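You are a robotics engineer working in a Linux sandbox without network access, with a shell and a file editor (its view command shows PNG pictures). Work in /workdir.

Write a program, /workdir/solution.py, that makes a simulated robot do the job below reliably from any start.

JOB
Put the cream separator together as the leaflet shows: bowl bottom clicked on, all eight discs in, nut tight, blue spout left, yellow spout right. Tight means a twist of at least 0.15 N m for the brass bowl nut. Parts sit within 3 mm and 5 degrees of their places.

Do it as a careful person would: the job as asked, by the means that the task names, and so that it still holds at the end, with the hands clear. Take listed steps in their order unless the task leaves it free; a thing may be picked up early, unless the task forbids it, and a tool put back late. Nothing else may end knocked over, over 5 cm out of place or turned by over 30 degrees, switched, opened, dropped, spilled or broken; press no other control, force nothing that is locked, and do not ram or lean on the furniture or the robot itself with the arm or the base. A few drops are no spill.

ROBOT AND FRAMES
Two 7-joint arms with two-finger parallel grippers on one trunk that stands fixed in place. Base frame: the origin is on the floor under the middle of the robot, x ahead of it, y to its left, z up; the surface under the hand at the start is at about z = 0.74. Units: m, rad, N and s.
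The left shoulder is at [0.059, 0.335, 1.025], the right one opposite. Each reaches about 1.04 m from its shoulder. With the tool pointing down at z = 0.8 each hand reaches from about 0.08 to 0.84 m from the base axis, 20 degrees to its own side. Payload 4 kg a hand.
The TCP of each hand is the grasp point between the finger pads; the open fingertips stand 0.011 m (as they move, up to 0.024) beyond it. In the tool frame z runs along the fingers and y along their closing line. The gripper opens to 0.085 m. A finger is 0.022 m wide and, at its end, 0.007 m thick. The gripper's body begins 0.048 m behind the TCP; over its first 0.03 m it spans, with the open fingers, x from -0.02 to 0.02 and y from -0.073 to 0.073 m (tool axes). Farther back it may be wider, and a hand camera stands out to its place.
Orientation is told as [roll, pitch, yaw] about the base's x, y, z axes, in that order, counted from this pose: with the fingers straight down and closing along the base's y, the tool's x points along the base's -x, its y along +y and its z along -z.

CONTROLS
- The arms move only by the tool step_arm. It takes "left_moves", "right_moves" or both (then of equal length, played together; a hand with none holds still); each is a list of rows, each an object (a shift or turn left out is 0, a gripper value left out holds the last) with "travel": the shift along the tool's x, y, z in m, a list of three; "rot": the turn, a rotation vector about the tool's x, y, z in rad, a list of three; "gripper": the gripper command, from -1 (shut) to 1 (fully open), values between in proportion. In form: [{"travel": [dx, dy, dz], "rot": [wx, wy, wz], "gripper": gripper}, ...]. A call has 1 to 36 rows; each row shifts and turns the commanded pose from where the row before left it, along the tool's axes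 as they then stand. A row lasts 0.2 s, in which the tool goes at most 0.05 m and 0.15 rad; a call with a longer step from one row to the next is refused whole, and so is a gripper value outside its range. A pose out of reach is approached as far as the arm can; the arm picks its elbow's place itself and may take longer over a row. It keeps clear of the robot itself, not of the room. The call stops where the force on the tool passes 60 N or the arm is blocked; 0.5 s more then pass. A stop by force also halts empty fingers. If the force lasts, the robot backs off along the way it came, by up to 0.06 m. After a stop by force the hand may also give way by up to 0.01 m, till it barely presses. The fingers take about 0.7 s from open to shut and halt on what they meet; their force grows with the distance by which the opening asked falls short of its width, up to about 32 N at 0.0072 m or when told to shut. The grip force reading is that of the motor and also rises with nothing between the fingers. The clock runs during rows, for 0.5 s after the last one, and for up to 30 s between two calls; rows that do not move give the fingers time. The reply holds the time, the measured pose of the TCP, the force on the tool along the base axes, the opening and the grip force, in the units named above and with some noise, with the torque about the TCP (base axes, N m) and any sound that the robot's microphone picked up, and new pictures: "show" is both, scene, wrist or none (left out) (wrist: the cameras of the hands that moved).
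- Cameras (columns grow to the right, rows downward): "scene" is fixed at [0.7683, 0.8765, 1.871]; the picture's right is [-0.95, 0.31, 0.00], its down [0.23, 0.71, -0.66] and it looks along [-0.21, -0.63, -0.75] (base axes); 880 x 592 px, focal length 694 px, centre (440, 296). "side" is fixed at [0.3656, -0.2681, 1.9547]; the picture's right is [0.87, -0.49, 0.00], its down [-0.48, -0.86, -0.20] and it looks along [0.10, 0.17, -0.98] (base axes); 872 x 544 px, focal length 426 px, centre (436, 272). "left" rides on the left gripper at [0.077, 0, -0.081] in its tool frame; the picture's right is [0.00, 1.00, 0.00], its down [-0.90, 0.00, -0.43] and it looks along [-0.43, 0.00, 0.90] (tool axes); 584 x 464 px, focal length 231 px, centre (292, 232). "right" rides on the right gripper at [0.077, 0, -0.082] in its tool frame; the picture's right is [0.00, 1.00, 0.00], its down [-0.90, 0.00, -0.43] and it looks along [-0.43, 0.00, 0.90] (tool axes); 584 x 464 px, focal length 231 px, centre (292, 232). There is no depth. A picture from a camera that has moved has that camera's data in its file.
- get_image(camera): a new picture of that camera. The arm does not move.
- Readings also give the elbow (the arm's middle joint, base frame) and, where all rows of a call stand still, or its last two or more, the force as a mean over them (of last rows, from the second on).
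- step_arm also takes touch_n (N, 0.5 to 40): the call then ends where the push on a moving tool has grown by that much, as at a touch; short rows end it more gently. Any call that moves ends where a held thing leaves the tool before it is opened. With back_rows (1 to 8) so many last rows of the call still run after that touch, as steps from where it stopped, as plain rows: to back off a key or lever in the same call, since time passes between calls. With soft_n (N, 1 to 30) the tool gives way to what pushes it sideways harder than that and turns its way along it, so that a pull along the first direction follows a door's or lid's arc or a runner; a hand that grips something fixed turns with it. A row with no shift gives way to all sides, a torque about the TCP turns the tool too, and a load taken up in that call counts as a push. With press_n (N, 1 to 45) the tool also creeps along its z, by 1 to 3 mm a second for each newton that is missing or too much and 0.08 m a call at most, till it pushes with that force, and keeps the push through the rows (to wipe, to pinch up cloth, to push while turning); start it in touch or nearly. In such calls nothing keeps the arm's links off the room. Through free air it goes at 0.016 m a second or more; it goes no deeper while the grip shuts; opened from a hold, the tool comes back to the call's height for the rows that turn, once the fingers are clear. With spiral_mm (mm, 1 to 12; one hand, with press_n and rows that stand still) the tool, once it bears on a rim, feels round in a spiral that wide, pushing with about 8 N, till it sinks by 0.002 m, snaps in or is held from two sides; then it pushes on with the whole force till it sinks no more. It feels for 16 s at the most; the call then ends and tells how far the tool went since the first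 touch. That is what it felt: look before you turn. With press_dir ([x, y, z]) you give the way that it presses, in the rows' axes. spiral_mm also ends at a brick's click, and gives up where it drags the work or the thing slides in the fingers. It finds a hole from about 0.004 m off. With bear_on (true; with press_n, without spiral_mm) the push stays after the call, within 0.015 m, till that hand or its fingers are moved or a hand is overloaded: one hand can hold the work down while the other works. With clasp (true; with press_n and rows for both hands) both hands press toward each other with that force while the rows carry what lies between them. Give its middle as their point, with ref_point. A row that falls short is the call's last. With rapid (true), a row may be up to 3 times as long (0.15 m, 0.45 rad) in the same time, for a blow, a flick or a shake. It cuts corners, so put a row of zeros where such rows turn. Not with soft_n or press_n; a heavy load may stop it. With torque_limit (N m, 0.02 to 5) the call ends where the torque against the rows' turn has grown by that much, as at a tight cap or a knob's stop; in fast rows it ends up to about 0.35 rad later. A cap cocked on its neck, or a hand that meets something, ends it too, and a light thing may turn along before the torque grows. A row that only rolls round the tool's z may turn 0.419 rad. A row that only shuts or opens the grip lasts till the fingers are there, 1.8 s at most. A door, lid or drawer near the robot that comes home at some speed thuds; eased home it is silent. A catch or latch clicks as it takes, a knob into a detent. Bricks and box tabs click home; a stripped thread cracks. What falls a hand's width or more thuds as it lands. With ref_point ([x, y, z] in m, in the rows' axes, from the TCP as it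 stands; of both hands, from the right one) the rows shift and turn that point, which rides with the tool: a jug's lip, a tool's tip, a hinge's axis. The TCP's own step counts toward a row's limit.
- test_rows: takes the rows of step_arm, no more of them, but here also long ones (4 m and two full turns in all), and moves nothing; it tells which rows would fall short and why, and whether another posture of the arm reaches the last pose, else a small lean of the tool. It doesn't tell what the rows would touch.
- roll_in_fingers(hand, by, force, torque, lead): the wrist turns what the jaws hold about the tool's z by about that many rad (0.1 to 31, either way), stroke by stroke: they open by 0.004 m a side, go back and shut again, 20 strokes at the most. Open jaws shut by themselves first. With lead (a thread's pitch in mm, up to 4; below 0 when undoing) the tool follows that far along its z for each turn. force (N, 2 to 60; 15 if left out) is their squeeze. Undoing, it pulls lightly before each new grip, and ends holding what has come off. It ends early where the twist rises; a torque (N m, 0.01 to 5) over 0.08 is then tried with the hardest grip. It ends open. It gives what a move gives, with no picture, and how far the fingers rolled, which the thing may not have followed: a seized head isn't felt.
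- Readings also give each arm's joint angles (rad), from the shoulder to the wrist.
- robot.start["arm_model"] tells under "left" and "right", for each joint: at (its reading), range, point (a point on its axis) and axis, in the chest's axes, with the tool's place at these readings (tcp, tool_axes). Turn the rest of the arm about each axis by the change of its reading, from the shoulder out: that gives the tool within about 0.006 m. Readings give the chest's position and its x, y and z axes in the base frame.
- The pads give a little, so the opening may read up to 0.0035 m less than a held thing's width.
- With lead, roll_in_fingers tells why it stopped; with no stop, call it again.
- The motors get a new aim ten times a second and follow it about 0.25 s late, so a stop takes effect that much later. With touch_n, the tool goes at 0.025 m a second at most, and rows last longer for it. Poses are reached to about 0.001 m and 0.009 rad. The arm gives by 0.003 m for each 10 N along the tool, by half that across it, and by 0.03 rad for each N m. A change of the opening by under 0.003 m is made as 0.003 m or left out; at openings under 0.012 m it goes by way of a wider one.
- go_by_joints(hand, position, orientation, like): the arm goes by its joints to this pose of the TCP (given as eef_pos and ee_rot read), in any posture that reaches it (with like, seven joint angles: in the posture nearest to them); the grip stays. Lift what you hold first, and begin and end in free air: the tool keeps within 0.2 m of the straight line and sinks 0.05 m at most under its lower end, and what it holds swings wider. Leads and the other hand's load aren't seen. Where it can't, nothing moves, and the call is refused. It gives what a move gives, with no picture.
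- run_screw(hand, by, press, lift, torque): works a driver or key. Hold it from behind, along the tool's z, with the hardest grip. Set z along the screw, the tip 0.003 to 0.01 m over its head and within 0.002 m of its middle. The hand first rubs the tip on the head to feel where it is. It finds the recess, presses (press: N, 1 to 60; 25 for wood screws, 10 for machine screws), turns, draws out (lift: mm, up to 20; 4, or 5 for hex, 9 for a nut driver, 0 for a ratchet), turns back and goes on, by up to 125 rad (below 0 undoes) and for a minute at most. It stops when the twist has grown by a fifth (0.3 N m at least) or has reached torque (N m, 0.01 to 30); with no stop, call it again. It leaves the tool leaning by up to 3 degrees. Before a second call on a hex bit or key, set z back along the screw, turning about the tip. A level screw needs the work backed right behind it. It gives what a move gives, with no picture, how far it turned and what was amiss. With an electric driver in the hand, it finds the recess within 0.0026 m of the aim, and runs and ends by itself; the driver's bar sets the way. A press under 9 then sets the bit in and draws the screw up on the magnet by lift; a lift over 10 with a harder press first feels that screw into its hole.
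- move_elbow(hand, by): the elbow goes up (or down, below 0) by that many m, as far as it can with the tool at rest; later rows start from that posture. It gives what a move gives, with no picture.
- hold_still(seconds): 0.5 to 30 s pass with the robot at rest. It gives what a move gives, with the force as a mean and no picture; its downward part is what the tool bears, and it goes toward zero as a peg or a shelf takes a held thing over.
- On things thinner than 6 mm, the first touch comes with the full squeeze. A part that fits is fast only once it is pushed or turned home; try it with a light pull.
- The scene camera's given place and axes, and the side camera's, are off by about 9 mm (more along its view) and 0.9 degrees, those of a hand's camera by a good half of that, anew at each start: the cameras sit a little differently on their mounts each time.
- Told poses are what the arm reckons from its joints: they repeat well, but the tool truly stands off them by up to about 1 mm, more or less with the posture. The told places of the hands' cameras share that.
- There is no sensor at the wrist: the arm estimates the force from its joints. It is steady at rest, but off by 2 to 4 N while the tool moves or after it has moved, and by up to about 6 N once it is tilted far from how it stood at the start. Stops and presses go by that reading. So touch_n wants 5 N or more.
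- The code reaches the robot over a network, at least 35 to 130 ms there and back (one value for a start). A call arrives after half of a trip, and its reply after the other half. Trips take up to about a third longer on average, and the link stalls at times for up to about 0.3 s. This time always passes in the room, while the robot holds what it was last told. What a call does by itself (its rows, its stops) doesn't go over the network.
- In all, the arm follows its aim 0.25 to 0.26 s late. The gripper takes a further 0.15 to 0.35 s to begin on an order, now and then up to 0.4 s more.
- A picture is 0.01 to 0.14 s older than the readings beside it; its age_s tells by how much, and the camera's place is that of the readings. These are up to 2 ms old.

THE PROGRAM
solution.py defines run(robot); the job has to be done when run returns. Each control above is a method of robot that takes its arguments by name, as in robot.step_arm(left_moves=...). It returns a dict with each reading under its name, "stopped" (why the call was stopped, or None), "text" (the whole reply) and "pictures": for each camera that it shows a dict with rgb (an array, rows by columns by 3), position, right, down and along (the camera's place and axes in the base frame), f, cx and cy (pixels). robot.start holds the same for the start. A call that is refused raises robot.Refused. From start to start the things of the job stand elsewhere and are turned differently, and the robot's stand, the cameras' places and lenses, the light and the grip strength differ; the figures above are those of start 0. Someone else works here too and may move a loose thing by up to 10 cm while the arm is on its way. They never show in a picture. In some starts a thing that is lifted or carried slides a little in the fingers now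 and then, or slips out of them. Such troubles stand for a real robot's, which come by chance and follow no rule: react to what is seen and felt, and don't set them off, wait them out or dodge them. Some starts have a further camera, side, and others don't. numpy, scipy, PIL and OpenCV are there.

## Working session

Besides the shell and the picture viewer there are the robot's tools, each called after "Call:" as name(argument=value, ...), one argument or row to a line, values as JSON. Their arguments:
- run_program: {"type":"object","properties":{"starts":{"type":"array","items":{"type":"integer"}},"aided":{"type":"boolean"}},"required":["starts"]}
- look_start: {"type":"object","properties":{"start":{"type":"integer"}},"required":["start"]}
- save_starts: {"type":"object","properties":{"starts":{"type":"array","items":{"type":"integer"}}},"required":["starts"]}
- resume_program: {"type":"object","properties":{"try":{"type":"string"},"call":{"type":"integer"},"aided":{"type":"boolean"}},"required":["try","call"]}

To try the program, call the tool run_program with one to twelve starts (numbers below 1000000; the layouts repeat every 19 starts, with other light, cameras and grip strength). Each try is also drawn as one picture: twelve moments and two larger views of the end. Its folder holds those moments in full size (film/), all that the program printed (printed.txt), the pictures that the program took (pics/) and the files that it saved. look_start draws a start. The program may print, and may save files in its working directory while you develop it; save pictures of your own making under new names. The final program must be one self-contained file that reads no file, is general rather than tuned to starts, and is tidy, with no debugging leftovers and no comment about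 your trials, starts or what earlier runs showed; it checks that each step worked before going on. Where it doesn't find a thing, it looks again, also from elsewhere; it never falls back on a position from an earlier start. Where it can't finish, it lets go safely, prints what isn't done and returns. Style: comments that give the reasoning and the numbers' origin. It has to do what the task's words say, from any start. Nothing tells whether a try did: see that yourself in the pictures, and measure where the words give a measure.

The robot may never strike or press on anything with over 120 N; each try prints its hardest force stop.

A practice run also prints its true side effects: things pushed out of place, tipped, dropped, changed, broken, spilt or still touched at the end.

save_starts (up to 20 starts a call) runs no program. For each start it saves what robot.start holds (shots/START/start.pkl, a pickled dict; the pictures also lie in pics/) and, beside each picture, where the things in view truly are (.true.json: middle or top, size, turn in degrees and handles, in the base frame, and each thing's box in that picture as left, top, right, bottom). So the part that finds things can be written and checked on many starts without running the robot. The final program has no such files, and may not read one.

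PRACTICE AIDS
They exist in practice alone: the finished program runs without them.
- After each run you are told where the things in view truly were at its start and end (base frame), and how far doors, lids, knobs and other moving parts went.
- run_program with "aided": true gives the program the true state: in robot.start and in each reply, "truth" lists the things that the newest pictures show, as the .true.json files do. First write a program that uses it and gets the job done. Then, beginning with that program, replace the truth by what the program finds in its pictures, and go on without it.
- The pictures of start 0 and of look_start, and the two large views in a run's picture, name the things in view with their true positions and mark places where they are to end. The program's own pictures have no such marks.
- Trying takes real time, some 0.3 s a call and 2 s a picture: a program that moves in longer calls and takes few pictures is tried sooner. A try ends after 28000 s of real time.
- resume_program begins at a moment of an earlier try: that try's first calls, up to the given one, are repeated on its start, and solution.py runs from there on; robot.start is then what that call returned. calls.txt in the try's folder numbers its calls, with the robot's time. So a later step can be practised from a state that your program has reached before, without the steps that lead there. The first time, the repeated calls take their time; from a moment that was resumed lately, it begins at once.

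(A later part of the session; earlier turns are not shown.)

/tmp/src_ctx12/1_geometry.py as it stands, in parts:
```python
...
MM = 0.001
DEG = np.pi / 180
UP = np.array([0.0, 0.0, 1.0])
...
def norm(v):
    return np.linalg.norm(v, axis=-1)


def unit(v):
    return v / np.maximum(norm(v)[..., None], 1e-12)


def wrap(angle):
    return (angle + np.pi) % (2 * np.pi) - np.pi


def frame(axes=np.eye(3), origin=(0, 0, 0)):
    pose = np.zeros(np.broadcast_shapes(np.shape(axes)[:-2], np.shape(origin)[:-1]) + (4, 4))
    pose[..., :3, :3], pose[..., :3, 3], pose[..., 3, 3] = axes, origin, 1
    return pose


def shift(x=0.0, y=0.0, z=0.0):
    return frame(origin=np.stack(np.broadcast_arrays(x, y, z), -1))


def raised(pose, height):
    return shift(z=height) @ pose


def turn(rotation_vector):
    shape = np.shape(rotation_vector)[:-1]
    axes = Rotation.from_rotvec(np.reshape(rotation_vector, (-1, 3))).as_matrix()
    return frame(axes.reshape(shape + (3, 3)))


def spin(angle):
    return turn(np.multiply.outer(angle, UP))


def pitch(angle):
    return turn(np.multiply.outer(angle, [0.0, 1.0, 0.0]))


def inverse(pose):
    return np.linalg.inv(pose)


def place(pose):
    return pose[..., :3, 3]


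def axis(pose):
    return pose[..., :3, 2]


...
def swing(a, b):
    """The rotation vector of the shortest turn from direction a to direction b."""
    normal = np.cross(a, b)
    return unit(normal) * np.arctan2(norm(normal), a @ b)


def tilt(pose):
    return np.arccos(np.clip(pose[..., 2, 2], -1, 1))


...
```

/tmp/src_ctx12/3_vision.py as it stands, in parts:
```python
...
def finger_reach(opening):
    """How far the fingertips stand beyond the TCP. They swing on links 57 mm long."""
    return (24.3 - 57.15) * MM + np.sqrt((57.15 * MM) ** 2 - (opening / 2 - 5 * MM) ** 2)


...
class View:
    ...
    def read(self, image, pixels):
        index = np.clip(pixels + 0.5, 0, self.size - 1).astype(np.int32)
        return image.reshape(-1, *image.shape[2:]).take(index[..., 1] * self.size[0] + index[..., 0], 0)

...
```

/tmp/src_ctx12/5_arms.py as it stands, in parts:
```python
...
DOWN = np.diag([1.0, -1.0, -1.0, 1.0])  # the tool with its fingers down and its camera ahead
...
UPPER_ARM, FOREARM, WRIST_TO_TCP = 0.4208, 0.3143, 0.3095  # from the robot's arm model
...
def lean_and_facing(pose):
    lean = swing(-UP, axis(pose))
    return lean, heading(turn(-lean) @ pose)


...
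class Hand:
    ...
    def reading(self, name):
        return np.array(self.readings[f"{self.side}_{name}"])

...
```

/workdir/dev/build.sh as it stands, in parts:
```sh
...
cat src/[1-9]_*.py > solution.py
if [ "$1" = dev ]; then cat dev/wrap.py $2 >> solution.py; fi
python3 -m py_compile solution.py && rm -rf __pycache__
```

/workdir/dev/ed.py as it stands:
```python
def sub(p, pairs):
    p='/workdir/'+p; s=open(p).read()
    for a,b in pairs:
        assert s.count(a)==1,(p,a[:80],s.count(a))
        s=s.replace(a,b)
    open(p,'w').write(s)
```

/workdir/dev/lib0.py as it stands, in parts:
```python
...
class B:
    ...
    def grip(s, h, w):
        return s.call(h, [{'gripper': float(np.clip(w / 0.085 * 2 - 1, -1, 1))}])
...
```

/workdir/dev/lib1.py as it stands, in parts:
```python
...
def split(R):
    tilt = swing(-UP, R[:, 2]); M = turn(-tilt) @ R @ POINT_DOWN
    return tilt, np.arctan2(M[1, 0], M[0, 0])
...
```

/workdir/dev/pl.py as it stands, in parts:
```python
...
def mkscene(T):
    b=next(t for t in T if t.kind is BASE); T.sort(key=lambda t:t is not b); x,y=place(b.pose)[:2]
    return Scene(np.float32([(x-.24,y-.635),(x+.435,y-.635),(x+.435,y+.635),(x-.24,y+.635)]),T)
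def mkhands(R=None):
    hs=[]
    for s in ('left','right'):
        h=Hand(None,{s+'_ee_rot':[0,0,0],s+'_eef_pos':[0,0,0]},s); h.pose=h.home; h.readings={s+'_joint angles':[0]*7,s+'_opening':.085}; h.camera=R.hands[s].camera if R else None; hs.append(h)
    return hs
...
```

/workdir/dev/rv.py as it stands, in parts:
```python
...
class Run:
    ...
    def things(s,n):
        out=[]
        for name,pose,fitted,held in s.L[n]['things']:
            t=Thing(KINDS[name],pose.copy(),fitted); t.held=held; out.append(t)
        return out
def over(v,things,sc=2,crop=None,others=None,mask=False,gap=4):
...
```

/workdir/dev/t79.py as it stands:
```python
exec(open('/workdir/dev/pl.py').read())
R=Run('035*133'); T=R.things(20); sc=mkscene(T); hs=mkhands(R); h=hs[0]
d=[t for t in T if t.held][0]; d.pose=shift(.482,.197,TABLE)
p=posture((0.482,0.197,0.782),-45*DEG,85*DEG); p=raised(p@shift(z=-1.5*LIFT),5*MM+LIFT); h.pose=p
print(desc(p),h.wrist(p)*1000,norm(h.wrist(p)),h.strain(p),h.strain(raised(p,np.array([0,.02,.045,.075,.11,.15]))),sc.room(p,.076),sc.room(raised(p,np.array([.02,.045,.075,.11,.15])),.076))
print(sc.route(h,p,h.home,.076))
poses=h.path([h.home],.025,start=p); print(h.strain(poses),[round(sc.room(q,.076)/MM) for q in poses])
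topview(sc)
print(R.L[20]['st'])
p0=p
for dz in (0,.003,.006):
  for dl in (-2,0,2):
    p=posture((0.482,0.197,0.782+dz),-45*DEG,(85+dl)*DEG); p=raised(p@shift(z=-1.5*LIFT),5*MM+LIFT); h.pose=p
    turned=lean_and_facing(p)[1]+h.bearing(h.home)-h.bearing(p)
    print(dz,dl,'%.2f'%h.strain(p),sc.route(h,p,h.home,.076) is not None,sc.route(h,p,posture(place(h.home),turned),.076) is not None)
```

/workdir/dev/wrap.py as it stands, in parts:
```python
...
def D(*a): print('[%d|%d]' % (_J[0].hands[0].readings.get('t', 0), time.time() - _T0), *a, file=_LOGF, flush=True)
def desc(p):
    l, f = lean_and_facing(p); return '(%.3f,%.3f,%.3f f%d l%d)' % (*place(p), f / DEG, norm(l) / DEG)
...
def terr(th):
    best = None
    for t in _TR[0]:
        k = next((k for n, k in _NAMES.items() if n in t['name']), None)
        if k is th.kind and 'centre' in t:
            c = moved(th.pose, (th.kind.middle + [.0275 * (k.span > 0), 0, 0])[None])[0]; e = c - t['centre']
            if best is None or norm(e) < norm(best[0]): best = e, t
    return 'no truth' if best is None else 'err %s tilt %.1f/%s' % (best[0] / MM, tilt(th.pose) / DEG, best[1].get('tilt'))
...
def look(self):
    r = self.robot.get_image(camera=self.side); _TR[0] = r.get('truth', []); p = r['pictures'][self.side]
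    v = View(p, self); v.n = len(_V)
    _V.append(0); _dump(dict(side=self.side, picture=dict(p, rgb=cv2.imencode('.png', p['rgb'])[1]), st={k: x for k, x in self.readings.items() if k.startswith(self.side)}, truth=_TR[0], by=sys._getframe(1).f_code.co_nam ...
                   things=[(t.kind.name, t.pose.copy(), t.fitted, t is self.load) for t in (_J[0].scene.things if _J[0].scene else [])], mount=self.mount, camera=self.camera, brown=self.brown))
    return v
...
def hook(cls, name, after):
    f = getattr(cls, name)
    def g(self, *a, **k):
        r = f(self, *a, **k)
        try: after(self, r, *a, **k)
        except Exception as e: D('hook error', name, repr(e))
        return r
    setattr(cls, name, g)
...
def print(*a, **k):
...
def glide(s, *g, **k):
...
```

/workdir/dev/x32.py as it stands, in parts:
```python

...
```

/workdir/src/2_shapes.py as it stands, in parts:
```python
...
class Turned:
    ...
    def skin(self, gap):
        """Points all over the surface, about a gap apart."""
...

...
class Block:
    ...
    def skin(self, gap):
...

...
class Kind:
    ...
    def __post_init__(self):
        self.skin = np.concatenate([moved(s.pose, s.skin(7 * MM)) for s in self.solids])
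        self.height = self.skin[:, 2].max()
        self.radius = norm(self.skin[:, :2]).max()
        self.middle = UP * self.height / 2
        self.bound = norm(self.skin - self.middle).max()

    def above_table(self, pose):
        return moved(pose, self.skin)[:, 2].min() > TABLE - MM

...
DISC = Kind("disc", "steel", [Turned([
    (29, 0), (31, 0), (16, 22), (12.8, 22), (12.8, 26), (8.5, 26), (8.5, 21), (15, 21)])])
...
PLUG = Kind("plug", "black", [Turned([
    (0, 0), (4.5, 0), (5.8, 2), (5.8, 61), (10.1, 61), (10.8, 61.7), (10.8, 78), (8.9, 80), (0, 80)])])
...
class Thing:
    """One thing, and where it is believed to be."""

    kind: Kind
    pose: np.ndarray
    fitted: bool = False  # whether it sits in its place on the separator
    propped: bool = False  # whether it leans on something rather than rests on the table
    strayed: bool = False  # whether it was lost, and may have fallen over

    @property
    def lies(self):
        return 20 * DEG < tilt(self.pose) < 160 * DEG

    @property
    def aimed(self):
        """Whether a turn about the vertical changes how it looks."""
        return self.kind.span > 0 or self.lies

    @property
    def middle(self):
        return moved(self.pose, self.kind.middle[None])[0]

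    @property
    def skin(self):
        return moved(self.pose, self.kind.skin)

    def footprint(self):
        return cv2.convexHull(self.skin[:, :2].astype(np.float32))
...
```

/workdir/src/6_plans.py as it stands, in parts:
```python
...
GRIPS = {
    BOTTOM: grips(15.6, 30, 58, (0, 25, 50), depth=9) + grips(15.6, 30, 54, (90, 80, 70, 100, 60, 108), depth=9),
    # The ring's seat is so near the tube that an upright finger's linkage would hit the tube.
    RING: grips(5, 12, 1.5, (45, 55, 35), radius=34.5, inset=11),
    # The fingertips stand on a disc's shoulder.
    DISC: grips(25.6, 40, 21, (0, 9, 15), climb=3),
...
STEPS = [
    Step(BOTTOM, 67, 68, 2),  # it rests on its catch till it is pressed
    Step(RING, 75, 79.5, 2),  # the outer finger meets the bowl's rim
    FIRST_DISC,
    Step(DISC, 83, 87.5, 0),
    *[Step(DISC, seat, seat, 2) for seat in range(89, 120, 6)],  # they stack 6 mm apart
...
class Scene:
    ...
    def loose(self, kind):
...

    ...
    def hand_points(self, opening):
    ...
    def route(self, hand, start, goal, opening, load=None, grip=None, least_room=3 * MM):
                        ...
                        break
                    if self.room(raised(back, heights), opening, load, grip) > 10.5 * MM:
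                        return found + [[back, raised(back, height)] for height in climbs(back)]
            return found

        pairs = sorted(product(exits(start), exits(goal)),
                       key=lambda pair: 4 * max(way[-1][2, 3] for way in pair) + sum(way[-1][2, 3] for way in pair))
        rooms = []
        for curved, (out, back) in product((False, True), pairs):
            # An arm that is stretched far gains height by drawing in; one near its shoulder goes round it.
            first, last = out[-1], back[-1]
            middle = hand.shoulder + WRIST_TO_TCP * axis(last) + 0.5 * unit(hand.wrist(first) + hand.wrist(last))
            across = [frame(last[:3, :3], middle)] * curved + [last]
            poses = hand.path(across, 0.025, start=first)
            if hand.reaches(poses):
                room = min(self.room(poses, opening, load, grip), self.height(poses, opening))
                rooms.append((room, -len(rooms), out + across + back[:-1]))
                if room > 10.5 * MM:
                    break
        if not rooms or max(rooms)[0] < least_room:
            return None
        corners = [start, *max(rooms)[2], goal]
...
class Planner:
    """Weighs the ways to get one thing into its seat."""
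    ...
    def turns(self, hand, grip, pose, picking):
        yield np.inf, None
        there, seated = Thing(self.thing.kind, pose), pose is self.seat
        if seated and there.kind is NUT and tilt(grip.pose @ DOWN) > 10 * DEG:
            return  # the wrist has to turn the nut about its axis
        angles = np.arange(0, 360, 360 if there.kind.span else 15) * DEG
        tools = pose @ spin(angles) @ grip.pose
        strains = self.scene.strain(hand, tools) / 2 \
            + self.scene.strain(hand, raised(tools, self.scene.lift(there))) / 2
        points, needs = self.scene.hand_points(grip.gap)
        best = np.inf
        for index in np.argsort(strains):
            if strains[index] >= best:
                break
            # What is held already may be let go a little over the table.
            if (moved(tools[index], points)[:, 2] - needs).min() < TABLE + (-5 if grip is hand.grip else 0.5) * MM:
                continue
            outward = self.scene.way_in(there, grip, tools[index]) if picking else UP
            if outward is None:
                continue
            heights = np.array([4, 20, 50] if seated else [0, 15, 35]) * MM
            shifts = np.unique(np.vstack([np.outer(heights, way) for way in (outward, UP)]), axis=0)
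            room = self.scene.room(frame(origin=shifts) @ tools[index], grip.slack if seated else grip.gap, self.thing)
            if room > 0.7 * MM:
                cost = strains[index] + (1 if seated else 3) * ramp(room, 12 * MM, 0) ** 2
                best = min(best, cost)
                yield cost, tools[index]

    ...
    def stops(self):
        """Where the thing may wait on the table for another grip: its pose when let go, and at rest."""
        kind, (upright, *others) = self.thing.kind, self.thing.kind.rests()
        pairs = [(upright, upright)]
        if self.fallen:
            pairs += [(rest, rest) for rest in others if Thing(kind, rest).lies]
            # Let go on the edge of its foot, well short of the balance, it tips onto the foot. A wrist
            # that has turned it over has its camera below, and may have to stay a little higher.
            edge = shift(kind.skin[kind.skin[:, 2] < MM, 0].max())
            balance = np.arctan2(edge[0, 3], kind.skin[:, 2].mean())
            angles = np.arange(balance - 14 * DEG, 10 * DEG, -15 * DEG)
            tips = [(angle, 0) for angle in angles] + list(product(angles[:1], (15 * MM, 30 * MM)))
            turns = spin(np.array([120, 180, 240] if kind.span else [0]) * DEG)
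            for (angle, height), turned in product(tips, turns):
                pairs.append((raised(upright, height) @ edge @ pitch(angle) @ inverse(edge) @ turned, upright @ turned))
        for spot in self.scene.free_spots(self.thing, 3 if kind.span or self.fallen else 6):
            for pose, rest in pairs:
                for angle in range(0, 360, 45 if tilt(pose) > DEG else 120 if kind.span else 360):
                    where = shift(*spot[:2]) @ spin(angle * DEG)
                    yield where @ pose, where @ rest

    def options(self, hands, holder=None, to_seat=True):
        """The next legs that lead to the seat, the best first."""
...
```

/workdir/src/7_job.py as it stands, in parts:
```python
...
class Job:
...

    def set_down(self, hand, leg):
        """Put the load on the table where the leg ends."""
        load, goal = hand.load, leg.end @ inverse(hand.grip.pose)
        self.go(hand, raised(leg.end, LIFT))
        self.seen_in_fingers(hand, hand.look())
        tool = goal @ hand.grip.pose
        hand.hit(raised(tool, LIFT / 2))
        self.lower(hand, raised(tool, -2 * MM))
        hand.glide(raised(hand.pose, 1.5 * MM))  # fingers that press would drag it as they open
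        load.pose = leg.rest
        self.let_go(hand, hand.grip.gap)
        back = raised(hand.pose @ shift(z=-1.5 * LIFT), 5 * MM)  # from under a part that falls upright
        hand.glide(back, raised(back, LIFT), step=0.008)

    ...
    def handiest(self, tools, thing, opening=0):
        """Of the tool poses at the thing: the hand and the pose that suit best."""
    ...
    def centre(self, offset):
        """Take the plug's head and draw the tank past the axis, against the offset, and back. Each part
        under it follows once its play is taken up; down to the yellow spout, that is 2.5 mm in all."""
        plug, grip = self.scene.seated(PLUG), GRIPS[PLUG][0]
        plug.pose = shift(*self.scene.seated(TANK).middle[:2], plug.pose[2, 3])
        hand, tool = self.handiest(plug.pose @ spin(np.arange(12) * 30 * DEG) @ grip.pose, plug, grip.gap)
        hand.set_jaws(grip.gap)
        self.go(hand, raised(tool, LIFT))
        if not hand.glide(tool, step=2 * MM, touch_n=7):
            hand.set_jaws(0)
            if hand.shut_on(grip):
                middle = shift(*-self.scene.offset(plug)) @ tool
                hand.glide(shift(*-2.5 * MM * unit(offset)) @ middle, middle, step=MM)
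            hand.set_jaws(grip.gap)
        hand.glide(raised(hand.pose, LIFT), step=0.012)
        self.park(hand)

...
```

```bash
cd /workdir; grep -n "def swing" -A8 src/1_geometry.py; grep -n "def turn" -A5 src/1_geometry.py; cat > /tmp/e.py <<'E'
exec(open('/workdir/dev/ed.py').read())
sub('src/2_shapes.py',[('''        self.bound = norm(self.skin - self.middle).max()
''','''        self.bound = norm(self.skin - self.middle).max()
        self.foot = self.skin[self.skin[:, 2] < MM, 0].max()  # the radius that it stands on
        self.balance = np.arctan2(self.foot, self.skin[:, 2].mean())  # the tilt from which it falls over
''')])
sub('src/6_plans.py',[('''        for curved, (out, back) in product((False, True), pairs):
            # An arm that is stretched far gains height by drawing in; one near its shoulder goes round it.
            first, last = out[-1], back[-1]
            middle = hand.shoulder + WRIST_TO_TCP * axis(last) + 0.5 * unit(hand.wrist(first) + hand.wrist(last))
            across = [frame(last[:3, :3], middle)] * curved + [last]
''','''        for stays, (out, back) in product(range(3), pairs):
            # An arm that is stretched far gains height by drawing in; one near its shoulder goes round
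            # it, and may have to turn the tool only there, with the wrist at ease.
            first, last = out[-1], back[-1]
            wrist = hand.shoulder + 0.5 * unit(hand.wrist(first) + hand.wrist(last))
            across = [frame(end[:3, :3], wrist + WRIST_TO_TCP * axis(end)) for end in (first, last)[2 - stays:]] + [last]
'''),
('''            # Let go on the edge of its foot, well short of the balance, it tips onto the foot. A wrist
            # that has turned it over has its camera below, and may have to stay a little higher.
            edge = shift(kind.skin[kind.skin[:, 2] < MM, 0].max())
            balance = np.arctan2(edge[0, 3], kind.skin[:, 2].mean())
            angles = np.arange(balance - 14 * DEG, 10 * DEG, -15 * DEG)
            tips = [(angle, 0) for angle in angles] + list(product(angles[:1], (15 * MM, 30 * MM)))
            turns = spin(np.array([120, 180, 240] if kind.span else [0]) * DEG)
            for (angle, height), turned in product(tips, turns):
                pairs.append((raised(upright, height) @ edge @ pitch(angle) @ inverse(edge) @ turned, upright @ turned))
''','''            # Near the table, the wrist can turn a part by only 117 degrees. So it may be stood on
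            # the edge of its foot, and be rolled on from there.
            angles = np.arange(kind.balance + 6 * DEG, 15 * DEG, -10 * DEG)
            for angle, turned in product(angles, spin(np.array([120, 180, 240] if kind.span else [0]) * DEG)):
                pairs.append((upright @ shift(kind.foot) @ pitch(angle) @ shift(-kind.foot) @ turned, upright @ turned))
''')])
sub('src/7_job.py',[('''    def set_down(self, hand, leg):
''','''    def roll_on(self, hand):
        """Press the load on the edge that it stands on, and roll it to half of the tilt from which it
        would fall back. It turns between the pads, so that the hand can lean less meanwhile."""
        load, pads = hand.load, shift(z=finger_reach(hand.opening) - 8 * MM)
        edge, (lean, facing) = load.skin[load.skin[:, 2].argmin()], lean_and_facing(hand.pose)
        rolled = turn(swing(axis(load.pose), UP) * (1 - 0.5 * load.kind.balance / tilt(load.pose)))
        middle = edge + rolled[:3, :3] @ (place(hand.pose @ pads) - edge)
        tool = frame(origin=middle) @ turn(lean - 15 * DEG * unit(lean)) @ spin(facing) @ DOWN @ inverse(pads)
        hand.glide(tool, step=2 * MM, touch_n=30)

    def set_down(self, hand, leg):
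'''),
('''        hand.glide(raised(hand.pose, 1.5 * MM))  # fingers that press would drag it as they open
''','''        if tilt(goal) - tilt(leg.rest) > max(0.75 * load.kind.balance, 15 * DEG):
            self.roll_on(hand)
        hand.glide(raised(hand.pose, 1.5 * MM))  # fingers that press would drag it as they open
'''),
('''        hand, tool = self.handiest(plug.pose @ spin(np.arange(12) * 30 * DEG) @ grip.pose, plug, grip.gap)
''','''        tools = np.concatenate([plug.pose @ spin(np.arange(12) * 30 * DEG) @ each.pose for each in GRIPS[PLUG][:7]])
        hand, tool = self.handiest(tools, plug, grip.gap)
''')])
open('dev/wrap.py','a').write('''
hook(Job, 'roll_on', lambda s, r, h: (h.look(), D('  ROLLED', desc(h.pose), h.reading('wrist_force'), 'op %.1f' % (h.opening / MM), terr(h.load))))
''')
E
python /tmp/e.py; awk 'length>120{print FILENAME": "FNR}' src/*.py; python dev/t79.py | tail -9
cat > dev/t80.py <<'E'
exec(open('/workdir/dev/t65.py').read().split('if __name__')[0])
R=Run('035*133'); hs=mkhands(R)
for n in (7,17):
    T=R.things(n); sc=mkscene(T); th=sc.loose(DISC)[0]; t0=time.time()
    for leg in islice(Planner(sc,th,STEPS[9]).options(hs),4): print(leg.hand.side,'%.1f'%leg.cost,desc(leg.start),desc(leg.end),round(tilt(leg.end@inverse(leg.grip.pose))/DEG),'%.2f'%leg.end[2,1],'%.0fs'%(time.time()-t0))
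E
python dev/t80.py
```

```text
95:def swing(a, b):
96-    """The rotation vector of the shortest turn from direction a to direction b."""
97-    normal = np.cross(a, b)
98-    return unit(normal) * np.arctan2(norm(normal), a @ b)
99-
100-
101-def tilt(pose):
102-    return np.arccos(np.clip(pose[..., 2, 2], -1, 1))
103-
60:def turn(rotation_vector):
61-    shape = np.shape(rotation_vector)[:-1]
62-    axes = Rotation.from_rotvec(np.reshape(rotation_vector, (-1, 3))).as_matrix()
63-    return frame(axes.reshape(shape + (3, 3)))
64-
65-
src/6_plans.py: 267
0 -2 1.06 True True
0 0 0.90 True True
0 2 0.74 True True
0.003 -2 1.10 True True
0.003 0 0.93 True True
0.003 2 0.78 True True
0.006 -2 1.14 True True
0.006 0 0.97 True True
0.006 2 0.82 True True
left 6.5 (0.516,-0.367,0.768 f-75 l70) (0.465,0.051,0.778 f-44 l37) 75 -0.25 2s
left 6.5 (0.516,-0.367,0.768 f-75 l70) (0.462,0.040,0.778 f0 l34) 75 -0.00 2s
left 6.5 (0.516,-0.367,0.768 f-75 l70) (0.465,0.131,0.778 f-44 l37) 75 -0.25 2s
left 6.5 (0.516,-0.367,0.768 f-75 l70) (0.478,0.058,0.778 f-89 l37) 75 -0.25 2s
right 6.5 (0.482,0.194,0.768 f74 l69) (0.462,0.038,0.778 f0 l37) 75 -0.25 2s
right 6.5 (0.482,0.194,0.768 f74 l69) (0.478,0.022,0.778 f89 l37) 75 0.25 2s
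right 6.6 (0.482,0.194,0.768 f74 l69) (0.465,0.051,0.778 f-44 l37) 75 -0.25 2s
right 6.6 (0.482,0.194,0.768 f74 l69) (0.491,0.105,0.778 f134 l37) 75 0.25 2s
```

```bash
cd /workdir; cat > /tmp/e.py <<'E'
exec(open('/workdir/dev/ed.py').read())
sub('src/6_plans.py',[('''            across = [frame(end[:3, :3], wrist + WRIST_TO_TCP * axis(end)) for end in (first, last)[2 - stays:]] + [last]
''','''            across = [frame(end[:3, :3], wrist + WRIST_TO_TCP * axis(end)) for end in (first, last)][2 - stays:] + [last]
'''.replace("for end in (first, last)][2 - stays:] + [last]","for end in (first, last)]\n            across = across[2 - stays:] + [last]")),
('''        points, needs = self.scene.hand_points(grip.gap)
        best = np.inf
''','''        if there.lies and not picking:  # it can be rolled on only about a level line between the pads
            strains += 3 * abs(tools[:, 2, 1])
        points, needs = self.scene.hand_points(grip.gap)
        best = np.inf
''')])
E
python /tmp/e.py; awk 'length>120{print FILENAME": "FNR}' src/*.py; python dev/t80.py; dev/build.sh dev "dev/x_state.py dev/x32.py"
```

```text
left 6.5 (0.516,-0.367,0.768 f-75 l70) (0.462,0.040,0.778 f0 l34) 75 -0.00 2s
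left 6.5 (0.516,-0.367,0.768 f-75 l70) (0.467,0.133,0.778 f-45 l34) 75 -0.00 2s
left 6.5 (0.516,-0.367,0.768 f-75 l70) (0.480,0.058,0.778 f-90 l34) 75 -0.00 2s
left 6.5 (0.516,-0.367,0.768 f-75 l70) (0.480,0.138,0.778 f-90 l34) 75 -0.00 2s
right 6.6 (0.482,0.194,0.768 f74 l69) (0.480,0.022,0.778 f89 l34) 75 -0.00 2s
right 6.6 (0.482,0.194,0.768 f74 l69) (0.467,0.053,0.778 f-45 l34) 75 -0.00 2s
right 6.6 (0.482,0.194,0.768 f74 l69) (0.493,0.107,0.778 f135 l34) 75 -0.00 2s
right 6.6 (0.482,0.194,0.768 f74 l69) (0.493,0.027,0.778 f135 l34) 75 -0.00 2s
```

Call:
resume_program(
  try="034_start133",
  call=461,
  aided=true,
)

```text
start 133: the program ran to its end; ended at 726 s after 4 calls; force stops 0; side effects: none; picture: runs/037_start133/film.png
truly, at the start (base frame, m): red rubber ring middle [0.745, 0.289, 0.742], turned -81.0 degrees; separator disc middle [0.444, -0.046, 0.753], turned 99.0 degrees; separator disc middle [0.454, 0.143, 0.753], turned -172.0 degrees; separator disc middle [0.426, 0.234, 0.753], turned -94.0 degrees; separator disc middle [0.494, 0.368, 0.753], turned 121.0 degrees; separator disc middle [0.542, -0.039, 0.753], turned -163.0 degrees; separator disc middle [0.54, 0.103, 0.753], turned -94.0 degrees; separator disc middle [0.523, 0.232, 0.753], turned -7.0 degrees; separator disc middle [0.619, 0.344, 0.753], turned -34.0 degrees; white top disc middle [0.772, 0.172, 0.758], turned -125.0 degrees; separator bowl hood middle [0.648, 0.144, 0.784], turned -91.0 degrees; blue skim spout middle [0.467, -0.339, 0.786], turned -112.0 degrees; yellow cream spout middle [0.504, -0.587, 0.756], turned -107.0 degrees; white float chamber middle [0.806, -0.313, 0.76], turned -18.0 degrees; red float middle [0.76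, -0.119, 0.75], turned -51.0 degrees; steel milk tank middle [0.676, -0.552, 0.773], turned 87.0 degrees
truly, at the end (base frame, m): red rubber ring middle [0.638, -0.13, 0.817], turned -113.0 degrees; separator disc middle [0.638, -0.13, 0.836], turned 96.0 degrees; separator disc middle [0.638, -0.13, 0.848], turned -172.0 degrees; separator disc middle [0.638, -0.129, 0.86], turned -95.0 degrees; separator disc middle [0.638, -0.13, 0.866], turned 69.0 degrees; separator disc middle [0.639, -0.13, 0.83], turned -171.0 degrees; separator disc middle [0.638, -0.129, 0.842], turned -98.0 degrees; separator disc middle [0.638, -0.13, 0.854], turned 8.0 degrees; separator disc middle [0.526, -0.374, 0.758], turned 62.0 degrees; white top disc middle [0.772, 0.172, 0.758], turned -125.0 degrees; separator bowl hood middle [0.648, 0.144, 0.784], turned -91.0 degrees; blue skim spout middle [0.466, -0.339, 0.786], turned -113.0 degrees; yellow cream spout middle [0.504, -0.587, 0.756], turned -107.0 degrees; white float chamber middle [0.806, -0.313, 0.76], turned -18.0 degrees; red float middle [0.76, -0.119, 0.75], turned -51.0 degrees; steel milk tank middle [0.676, -0.552, 0.773], turned 87.0 degrees
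    return umr_maximum(a, axis, None, out, keepdims, initial, where)
ValueError: zero-size array to reduction operation maximum which has no identity
```

```bash
cd /workdir; tail -n +10 runs/037_start133/dev.txt | head -50 | cut -c1-170
```

```text
    ~~~~~~~~~~~~^^
  File "solution.py", line 2432, in assemble
    D('DONE', job.do(job.to_do[0]))
              ~~~~~~^^^^^^^^^^^^^^
  File "solution.py", line 2252, in do
    if self.finish(step) if self.now.placed else self.bring(step) and aside:
                                                 ~~~~~~~~~~^^^^^^
  File "solution.py", line 2155, in bring
    hand, self.now.failures = self.take(step), 0
                              ~~~~~~~~~^^^^^^
  File "solution.py", line 1791, in take
    if not self.make_room(thing):
           ~~~~~~~~~~~~~~^^^^^^^
  File "solution.py", line 2320, in g
    r = f(self, *a, **k)
  File "solution.py", line 1779, in make_room
    self.do(step, aside=True)
    ~~~~~~~^^^^^^^^^^^^^^^^^^
  File "solution.py", line 2252, in do
    if self.finish(step) if self.now.placed else self.bring(step) and aside:
                                                 ~~~~~~~~~~^^^^^^
  File "solution.py", line 2155, in bring
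    hand, self.now.failures = self.take(step), 0
                              ~~~~~~~~~^^^^^^
  File "solution.py", line 1796, in take
    self.inspect(hand, thing, leg.start)
    ~~~~~~~~~~~~^^^^^^^^^^^^^^^^^^^^^^^^
  File "solution.py", line 2320, in g
    r = f(self, *a, **k)
  File "solution.py", line 1712, in inspect
    fit = locate(thing, views, others)
  File "solution.py", line 743, in locate
    fit, best = max(((settle(trial, views, others), trial) for trial in trials), key=lambda pair: pair[0])
                ~~~^^^^^^^^^^^^^^^^^^^^^^^^^^^^^^^^^^^^^^^^^^^^^^^^^^^^^^^^^^^^^^^^^^^^^^^^^^^^^^^^^^^^^^^
  File "solution.py", line 743, in <genexpr>
    fit, best = max(((settle(trial, views, others), trial) for trial in trials), key=lambda pair: pair[0])
                      ~~~~~~^^^^^^^^^^^^^^^^^^^^^^
  File "solution.py", line 2330, in settle
    _F[0] = _settle(*a); return _F[0]
            ~~~~~~~^^^^
  File "solution.py", line 731, in settle
    return fit_of(thing, views, others)
  File "solution.py", line 2353, in fit_of
    r = _fit_of(seen, views, others); f = sys._getframe(1)
  File "solution.py", line 679, in fit_of
    kind, trials = replace(thing.kind, solids=thing.kind.solids[:1]), []
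                   ~~~~~~~^^^^^^^^^^^^^^^^^^^^^^^^^^^^^^^^^^^^^^^^^^
    return _replace(obj, **changes)
```

```bash
cd /workdir; cat > /tmp/e.py <<'E'
exec(open('/workdir/dev/ed.py').read())
sub('src/2_shapes.py',[('''        self.foot = self.skin[self.skin[:, 2] < MM, 0].max()  # the radius that it stands on
        self.balance = np.arctan2(self.foot, self.skin[:, 2].mean())  # the tilt from which it falls over
''','''
    @property
    def foot(self):
        """The radius that it stands on."""
        return self.skin[self.skin[:, 2] < MM, 0].max()

    @property
    def balance(self):
        """The tilt from which it falls over."""
        return np.arctan2(self.foot, self.skin[:, 2].mean())
''')])
E
python /tmp/e.py; python dev/t80.py | head -1; dev/build.sh dev "dev/x_state.py dev/x32.py"
```

```text
left 6.5 (0.516,-0.367,0.768 f-75 l70) (0.462,0.040,0.778 f0 l34) 75 -0.00 2s
```

Call:
resume_program(
  try="034_start133",
  call=461,
  aided=true,
)

```text
start 133: the program ran to its end; ended at 912 s after 121 calls; force stops 0; side effects: none; picture: runs/038_start133/film.png
truly, at the start (base frame, m): red rubber ring middle [0.745, 0.289, 0.742], turned -81.0 degrees; separator disc middle [0.444, -0.046, 0.753], turned 99.0 degrees; separator disc middle [0.454, 0.143, 0.753], turned -172.0 degrees; separator disc middle [0.426, 0.234, 0.753], turned -94.0 degrees; separator disc middle [0.494, 0.368, 0.753], turned 121.0 degrees; separator disc middle [0.542, -0.039, 0.753], turned -163.0 degrees; separator disc middle [0.54, 0.103, 0.753], turned -94.0 degrees; separator disc middle [0.523, 0.232, 0.753], turned -7.0 degrees; separator disc middle [0.619, 0.344, 0.753], turned -34.0 degrees; white top disc middle [0.772,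 0.172, 0.758], turned -125.0 degrees; separator bowl hood middle [0.648, 0.144, 0.784], turned -91.0 degrees; blue skim spout middle [0.467, -0.339, 0.786], turned -112.0 degrees; yellow cream spout middle [0.504, -0.587, 0.756], turned -107.0 degrees; white float chamber middle [0.806, -0.313, 0.76], turned -18.0 degrees; red float middle [0.76, -0.119, 0.75], turned -51.0 degrees; steel milk tank middle [0.676, -0.552, 0.773], turned 87.0 degrees
truly, at the end (base frame, m): red rubber ring middle [0.638, -0.13, 0.817], turned -113.0 degrees; separator disc middle [0.638, -0.13, 0.836], turned 97.0 degrees; separator disc middle [0.638, -0.129, 0.848], turned -172.0 degrees; separator disc middle [0.638, -0.129, 0.86], turned -95.0 degrees; separator disc middle [0.638, -0.13, 0.866], turned 69.0 degrees; separator disc middle [0.639, -0.13, 0.83], turned -171.0 degrees; separator disc middle [0.638, -0.129, 0.842], turned -98.0 degrees; separator disc middle [0.638, -0.13, 0.854], turned 8.0 degrees; separator disc middle [0.638, -0.129, 0.872], turned -54.0 degrees; white top disc middle [0.772, 0.172, 0.758], turned -125.0 degrees; separator bowl hood middle [0.648, 0.144, 0.784], turned -91.0 degrees; blue skim spout middle [0.528, 0.402, 0.786], turned -62.0 degrees; yellow cream spout middle [0.504, -0.587, 0.756], turned -107.0 degrees; white float chamber middle [0.806, -0.313, 0.76], turned -18.0 degrees; red float middle [0.76, -0.119, 0.75], turned -51.0 degrees; steel milk tank middle [0.676, -0.552, 0.773], turned 87.0 degrees
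disc: no way is found to pick up the disc
disc: not where it was: disc
The separator is put together.
```

```bash
cd /workdir; tail -n +10 runs/038_start133/dev.txt | head -50 | cut -c1-170
```

```text
[756|118]   MADE ROOM True
[756|118] !! disc: no way is found to pick up the disc
[758|124] DISC right c0.2 (0.526,-0.373,0.785 f0 l0) (0.638,-0.129,0.904 f0 l0)  seat
[764|138]   inspect v5 0.89 no truth 
[770|151] DISC left c6.5 (0.516,-0.368,0.768 f-75 l70) (0.462,0.040,0.778 f0 l34)  STOP tilt 180>75>0
[778|171]   inspect v7 0.58 no truth 
[792|204]   fingers 0.76 v9 err [-1.1  0.5 -0.4] tilt 179.8/178 op 61.6 chg [-0.8 -0.3  0.3] 0.1
[792|209]   held left c6.2 (0.515,-0.367,0.803 f-75 l69) (0.480,0.051,0.775 f-89 l44)  STOP tilt 179>65>0
[798|229]   fingers 0.58 v10 err [-0.7  0.8 -0.5] tilt 63.6/63 op 61.3 chg [-1.1 -0.3 -0.7] 1.8
[805|248]   lower  [-157.5  187.2   27.5] [-2.2 -0.5  5.6]
[807|257]   ROLLED (0.480,0.041,0.765 f-89 l28) [-0.3  0.  -0.4] op 60.8 err [-1.7  7.1 -9.3] tilt 80.1/33
[813|270]   set down
[834|311]   UNFOLD left [-0.6  0.   0.   1.6  0.   1.5  0.6]
[834|311] DISC right c0.2 (0.480,0.040,0.785 f30 l0) (0.638,-0.129,0.904 f0 l0)  seat
[847|343] !! disc: not where it was: disc
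[858|368]   FOUND [('disc', array([483.1,  60.7, 753. ]), 0, False)]
[863|376] DISC right c0.2 (0.483,0.061,0.785 f15 l0) (0.638,-0.129,0.904 f0 l0)  seat
[870|392]   inspect v18 0.35 err [-0.6 -0.4 -0. ] tilt 0.0/0 
[887|435]   fingers 0.65 v20 err [-0.5 -0.2 -0.2] tilt 1.4/0 op 24.3 chg [-0.3  0.3  0.2] 1.4
[887|437]   held right c0.2 (0.483,0.059,0.820 f15 l0) (0.637,-0.129,0.904 f14 l1)  seat
[892|458]   fingers 0.61 v21 err [-0.2 -0.3 -0.1] tilt 0.3/2 op 24.3 chg [-0.1  0.   0.1] 0.1
[892|458]   host 0.63 moved [ 0.1 -0.8] at [ 637.8 -130.1]
[900|513]   lower  [ -0.5   0.1 118.3] [-2.7 -1.1  5.6]
[900|515]   fingers 0.45 v22 err [-0.5 -0.5 -0.6] tilt 0.3/1 op 24.0 chg [-0.  -0.1  0. ] 0.1
[905|545]   check1 0.56 v23 off [-0.2  0.3  0.5] axis [-0.2  0.3] tilt 0.1  seat err [-0.2 -1.1  0. ] tilt 0.0/0
[908|553]   check2 0.61 v24 off [-0.6  0.4 -0.5] axis [-0.6  0.4] tilt 0.2  seat err [-0.2 -1.1  0. ] tilt 0.0/0
[908|553] DONE True
[908|553] !! The separator is put together.
[912|559] END peak MB 152 cpu 24
```

```bash
cd /workdir; ls; cat dev/build.sh; wc -l src/*.py; ls runs 2>/dev/null | tail -5
```

```text
dev
pics
runs
shots
solution.py
src
start0
#!/bin/sh
# usage: build.sh [dev [extra.py]]
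cd /workdir
cat src/[1-9]_*.py > solution.py
if [ "$1" = dev ]; then cat dev/wrap.py $2 >> solution.py; fi
python3 -m py_compile solution.py && rm -rf __pycache__
   129 src/1_geometry.py
   285 src/2_shapes.py
   213 src/3_vision.py
   221 src/4_search.py
   215 src/5_arms.py
   462 src/6_plans.py
   771 src/7_job.py
  2296 total
036_start126
036_start130
036_start136
037_start133
038_start133
```

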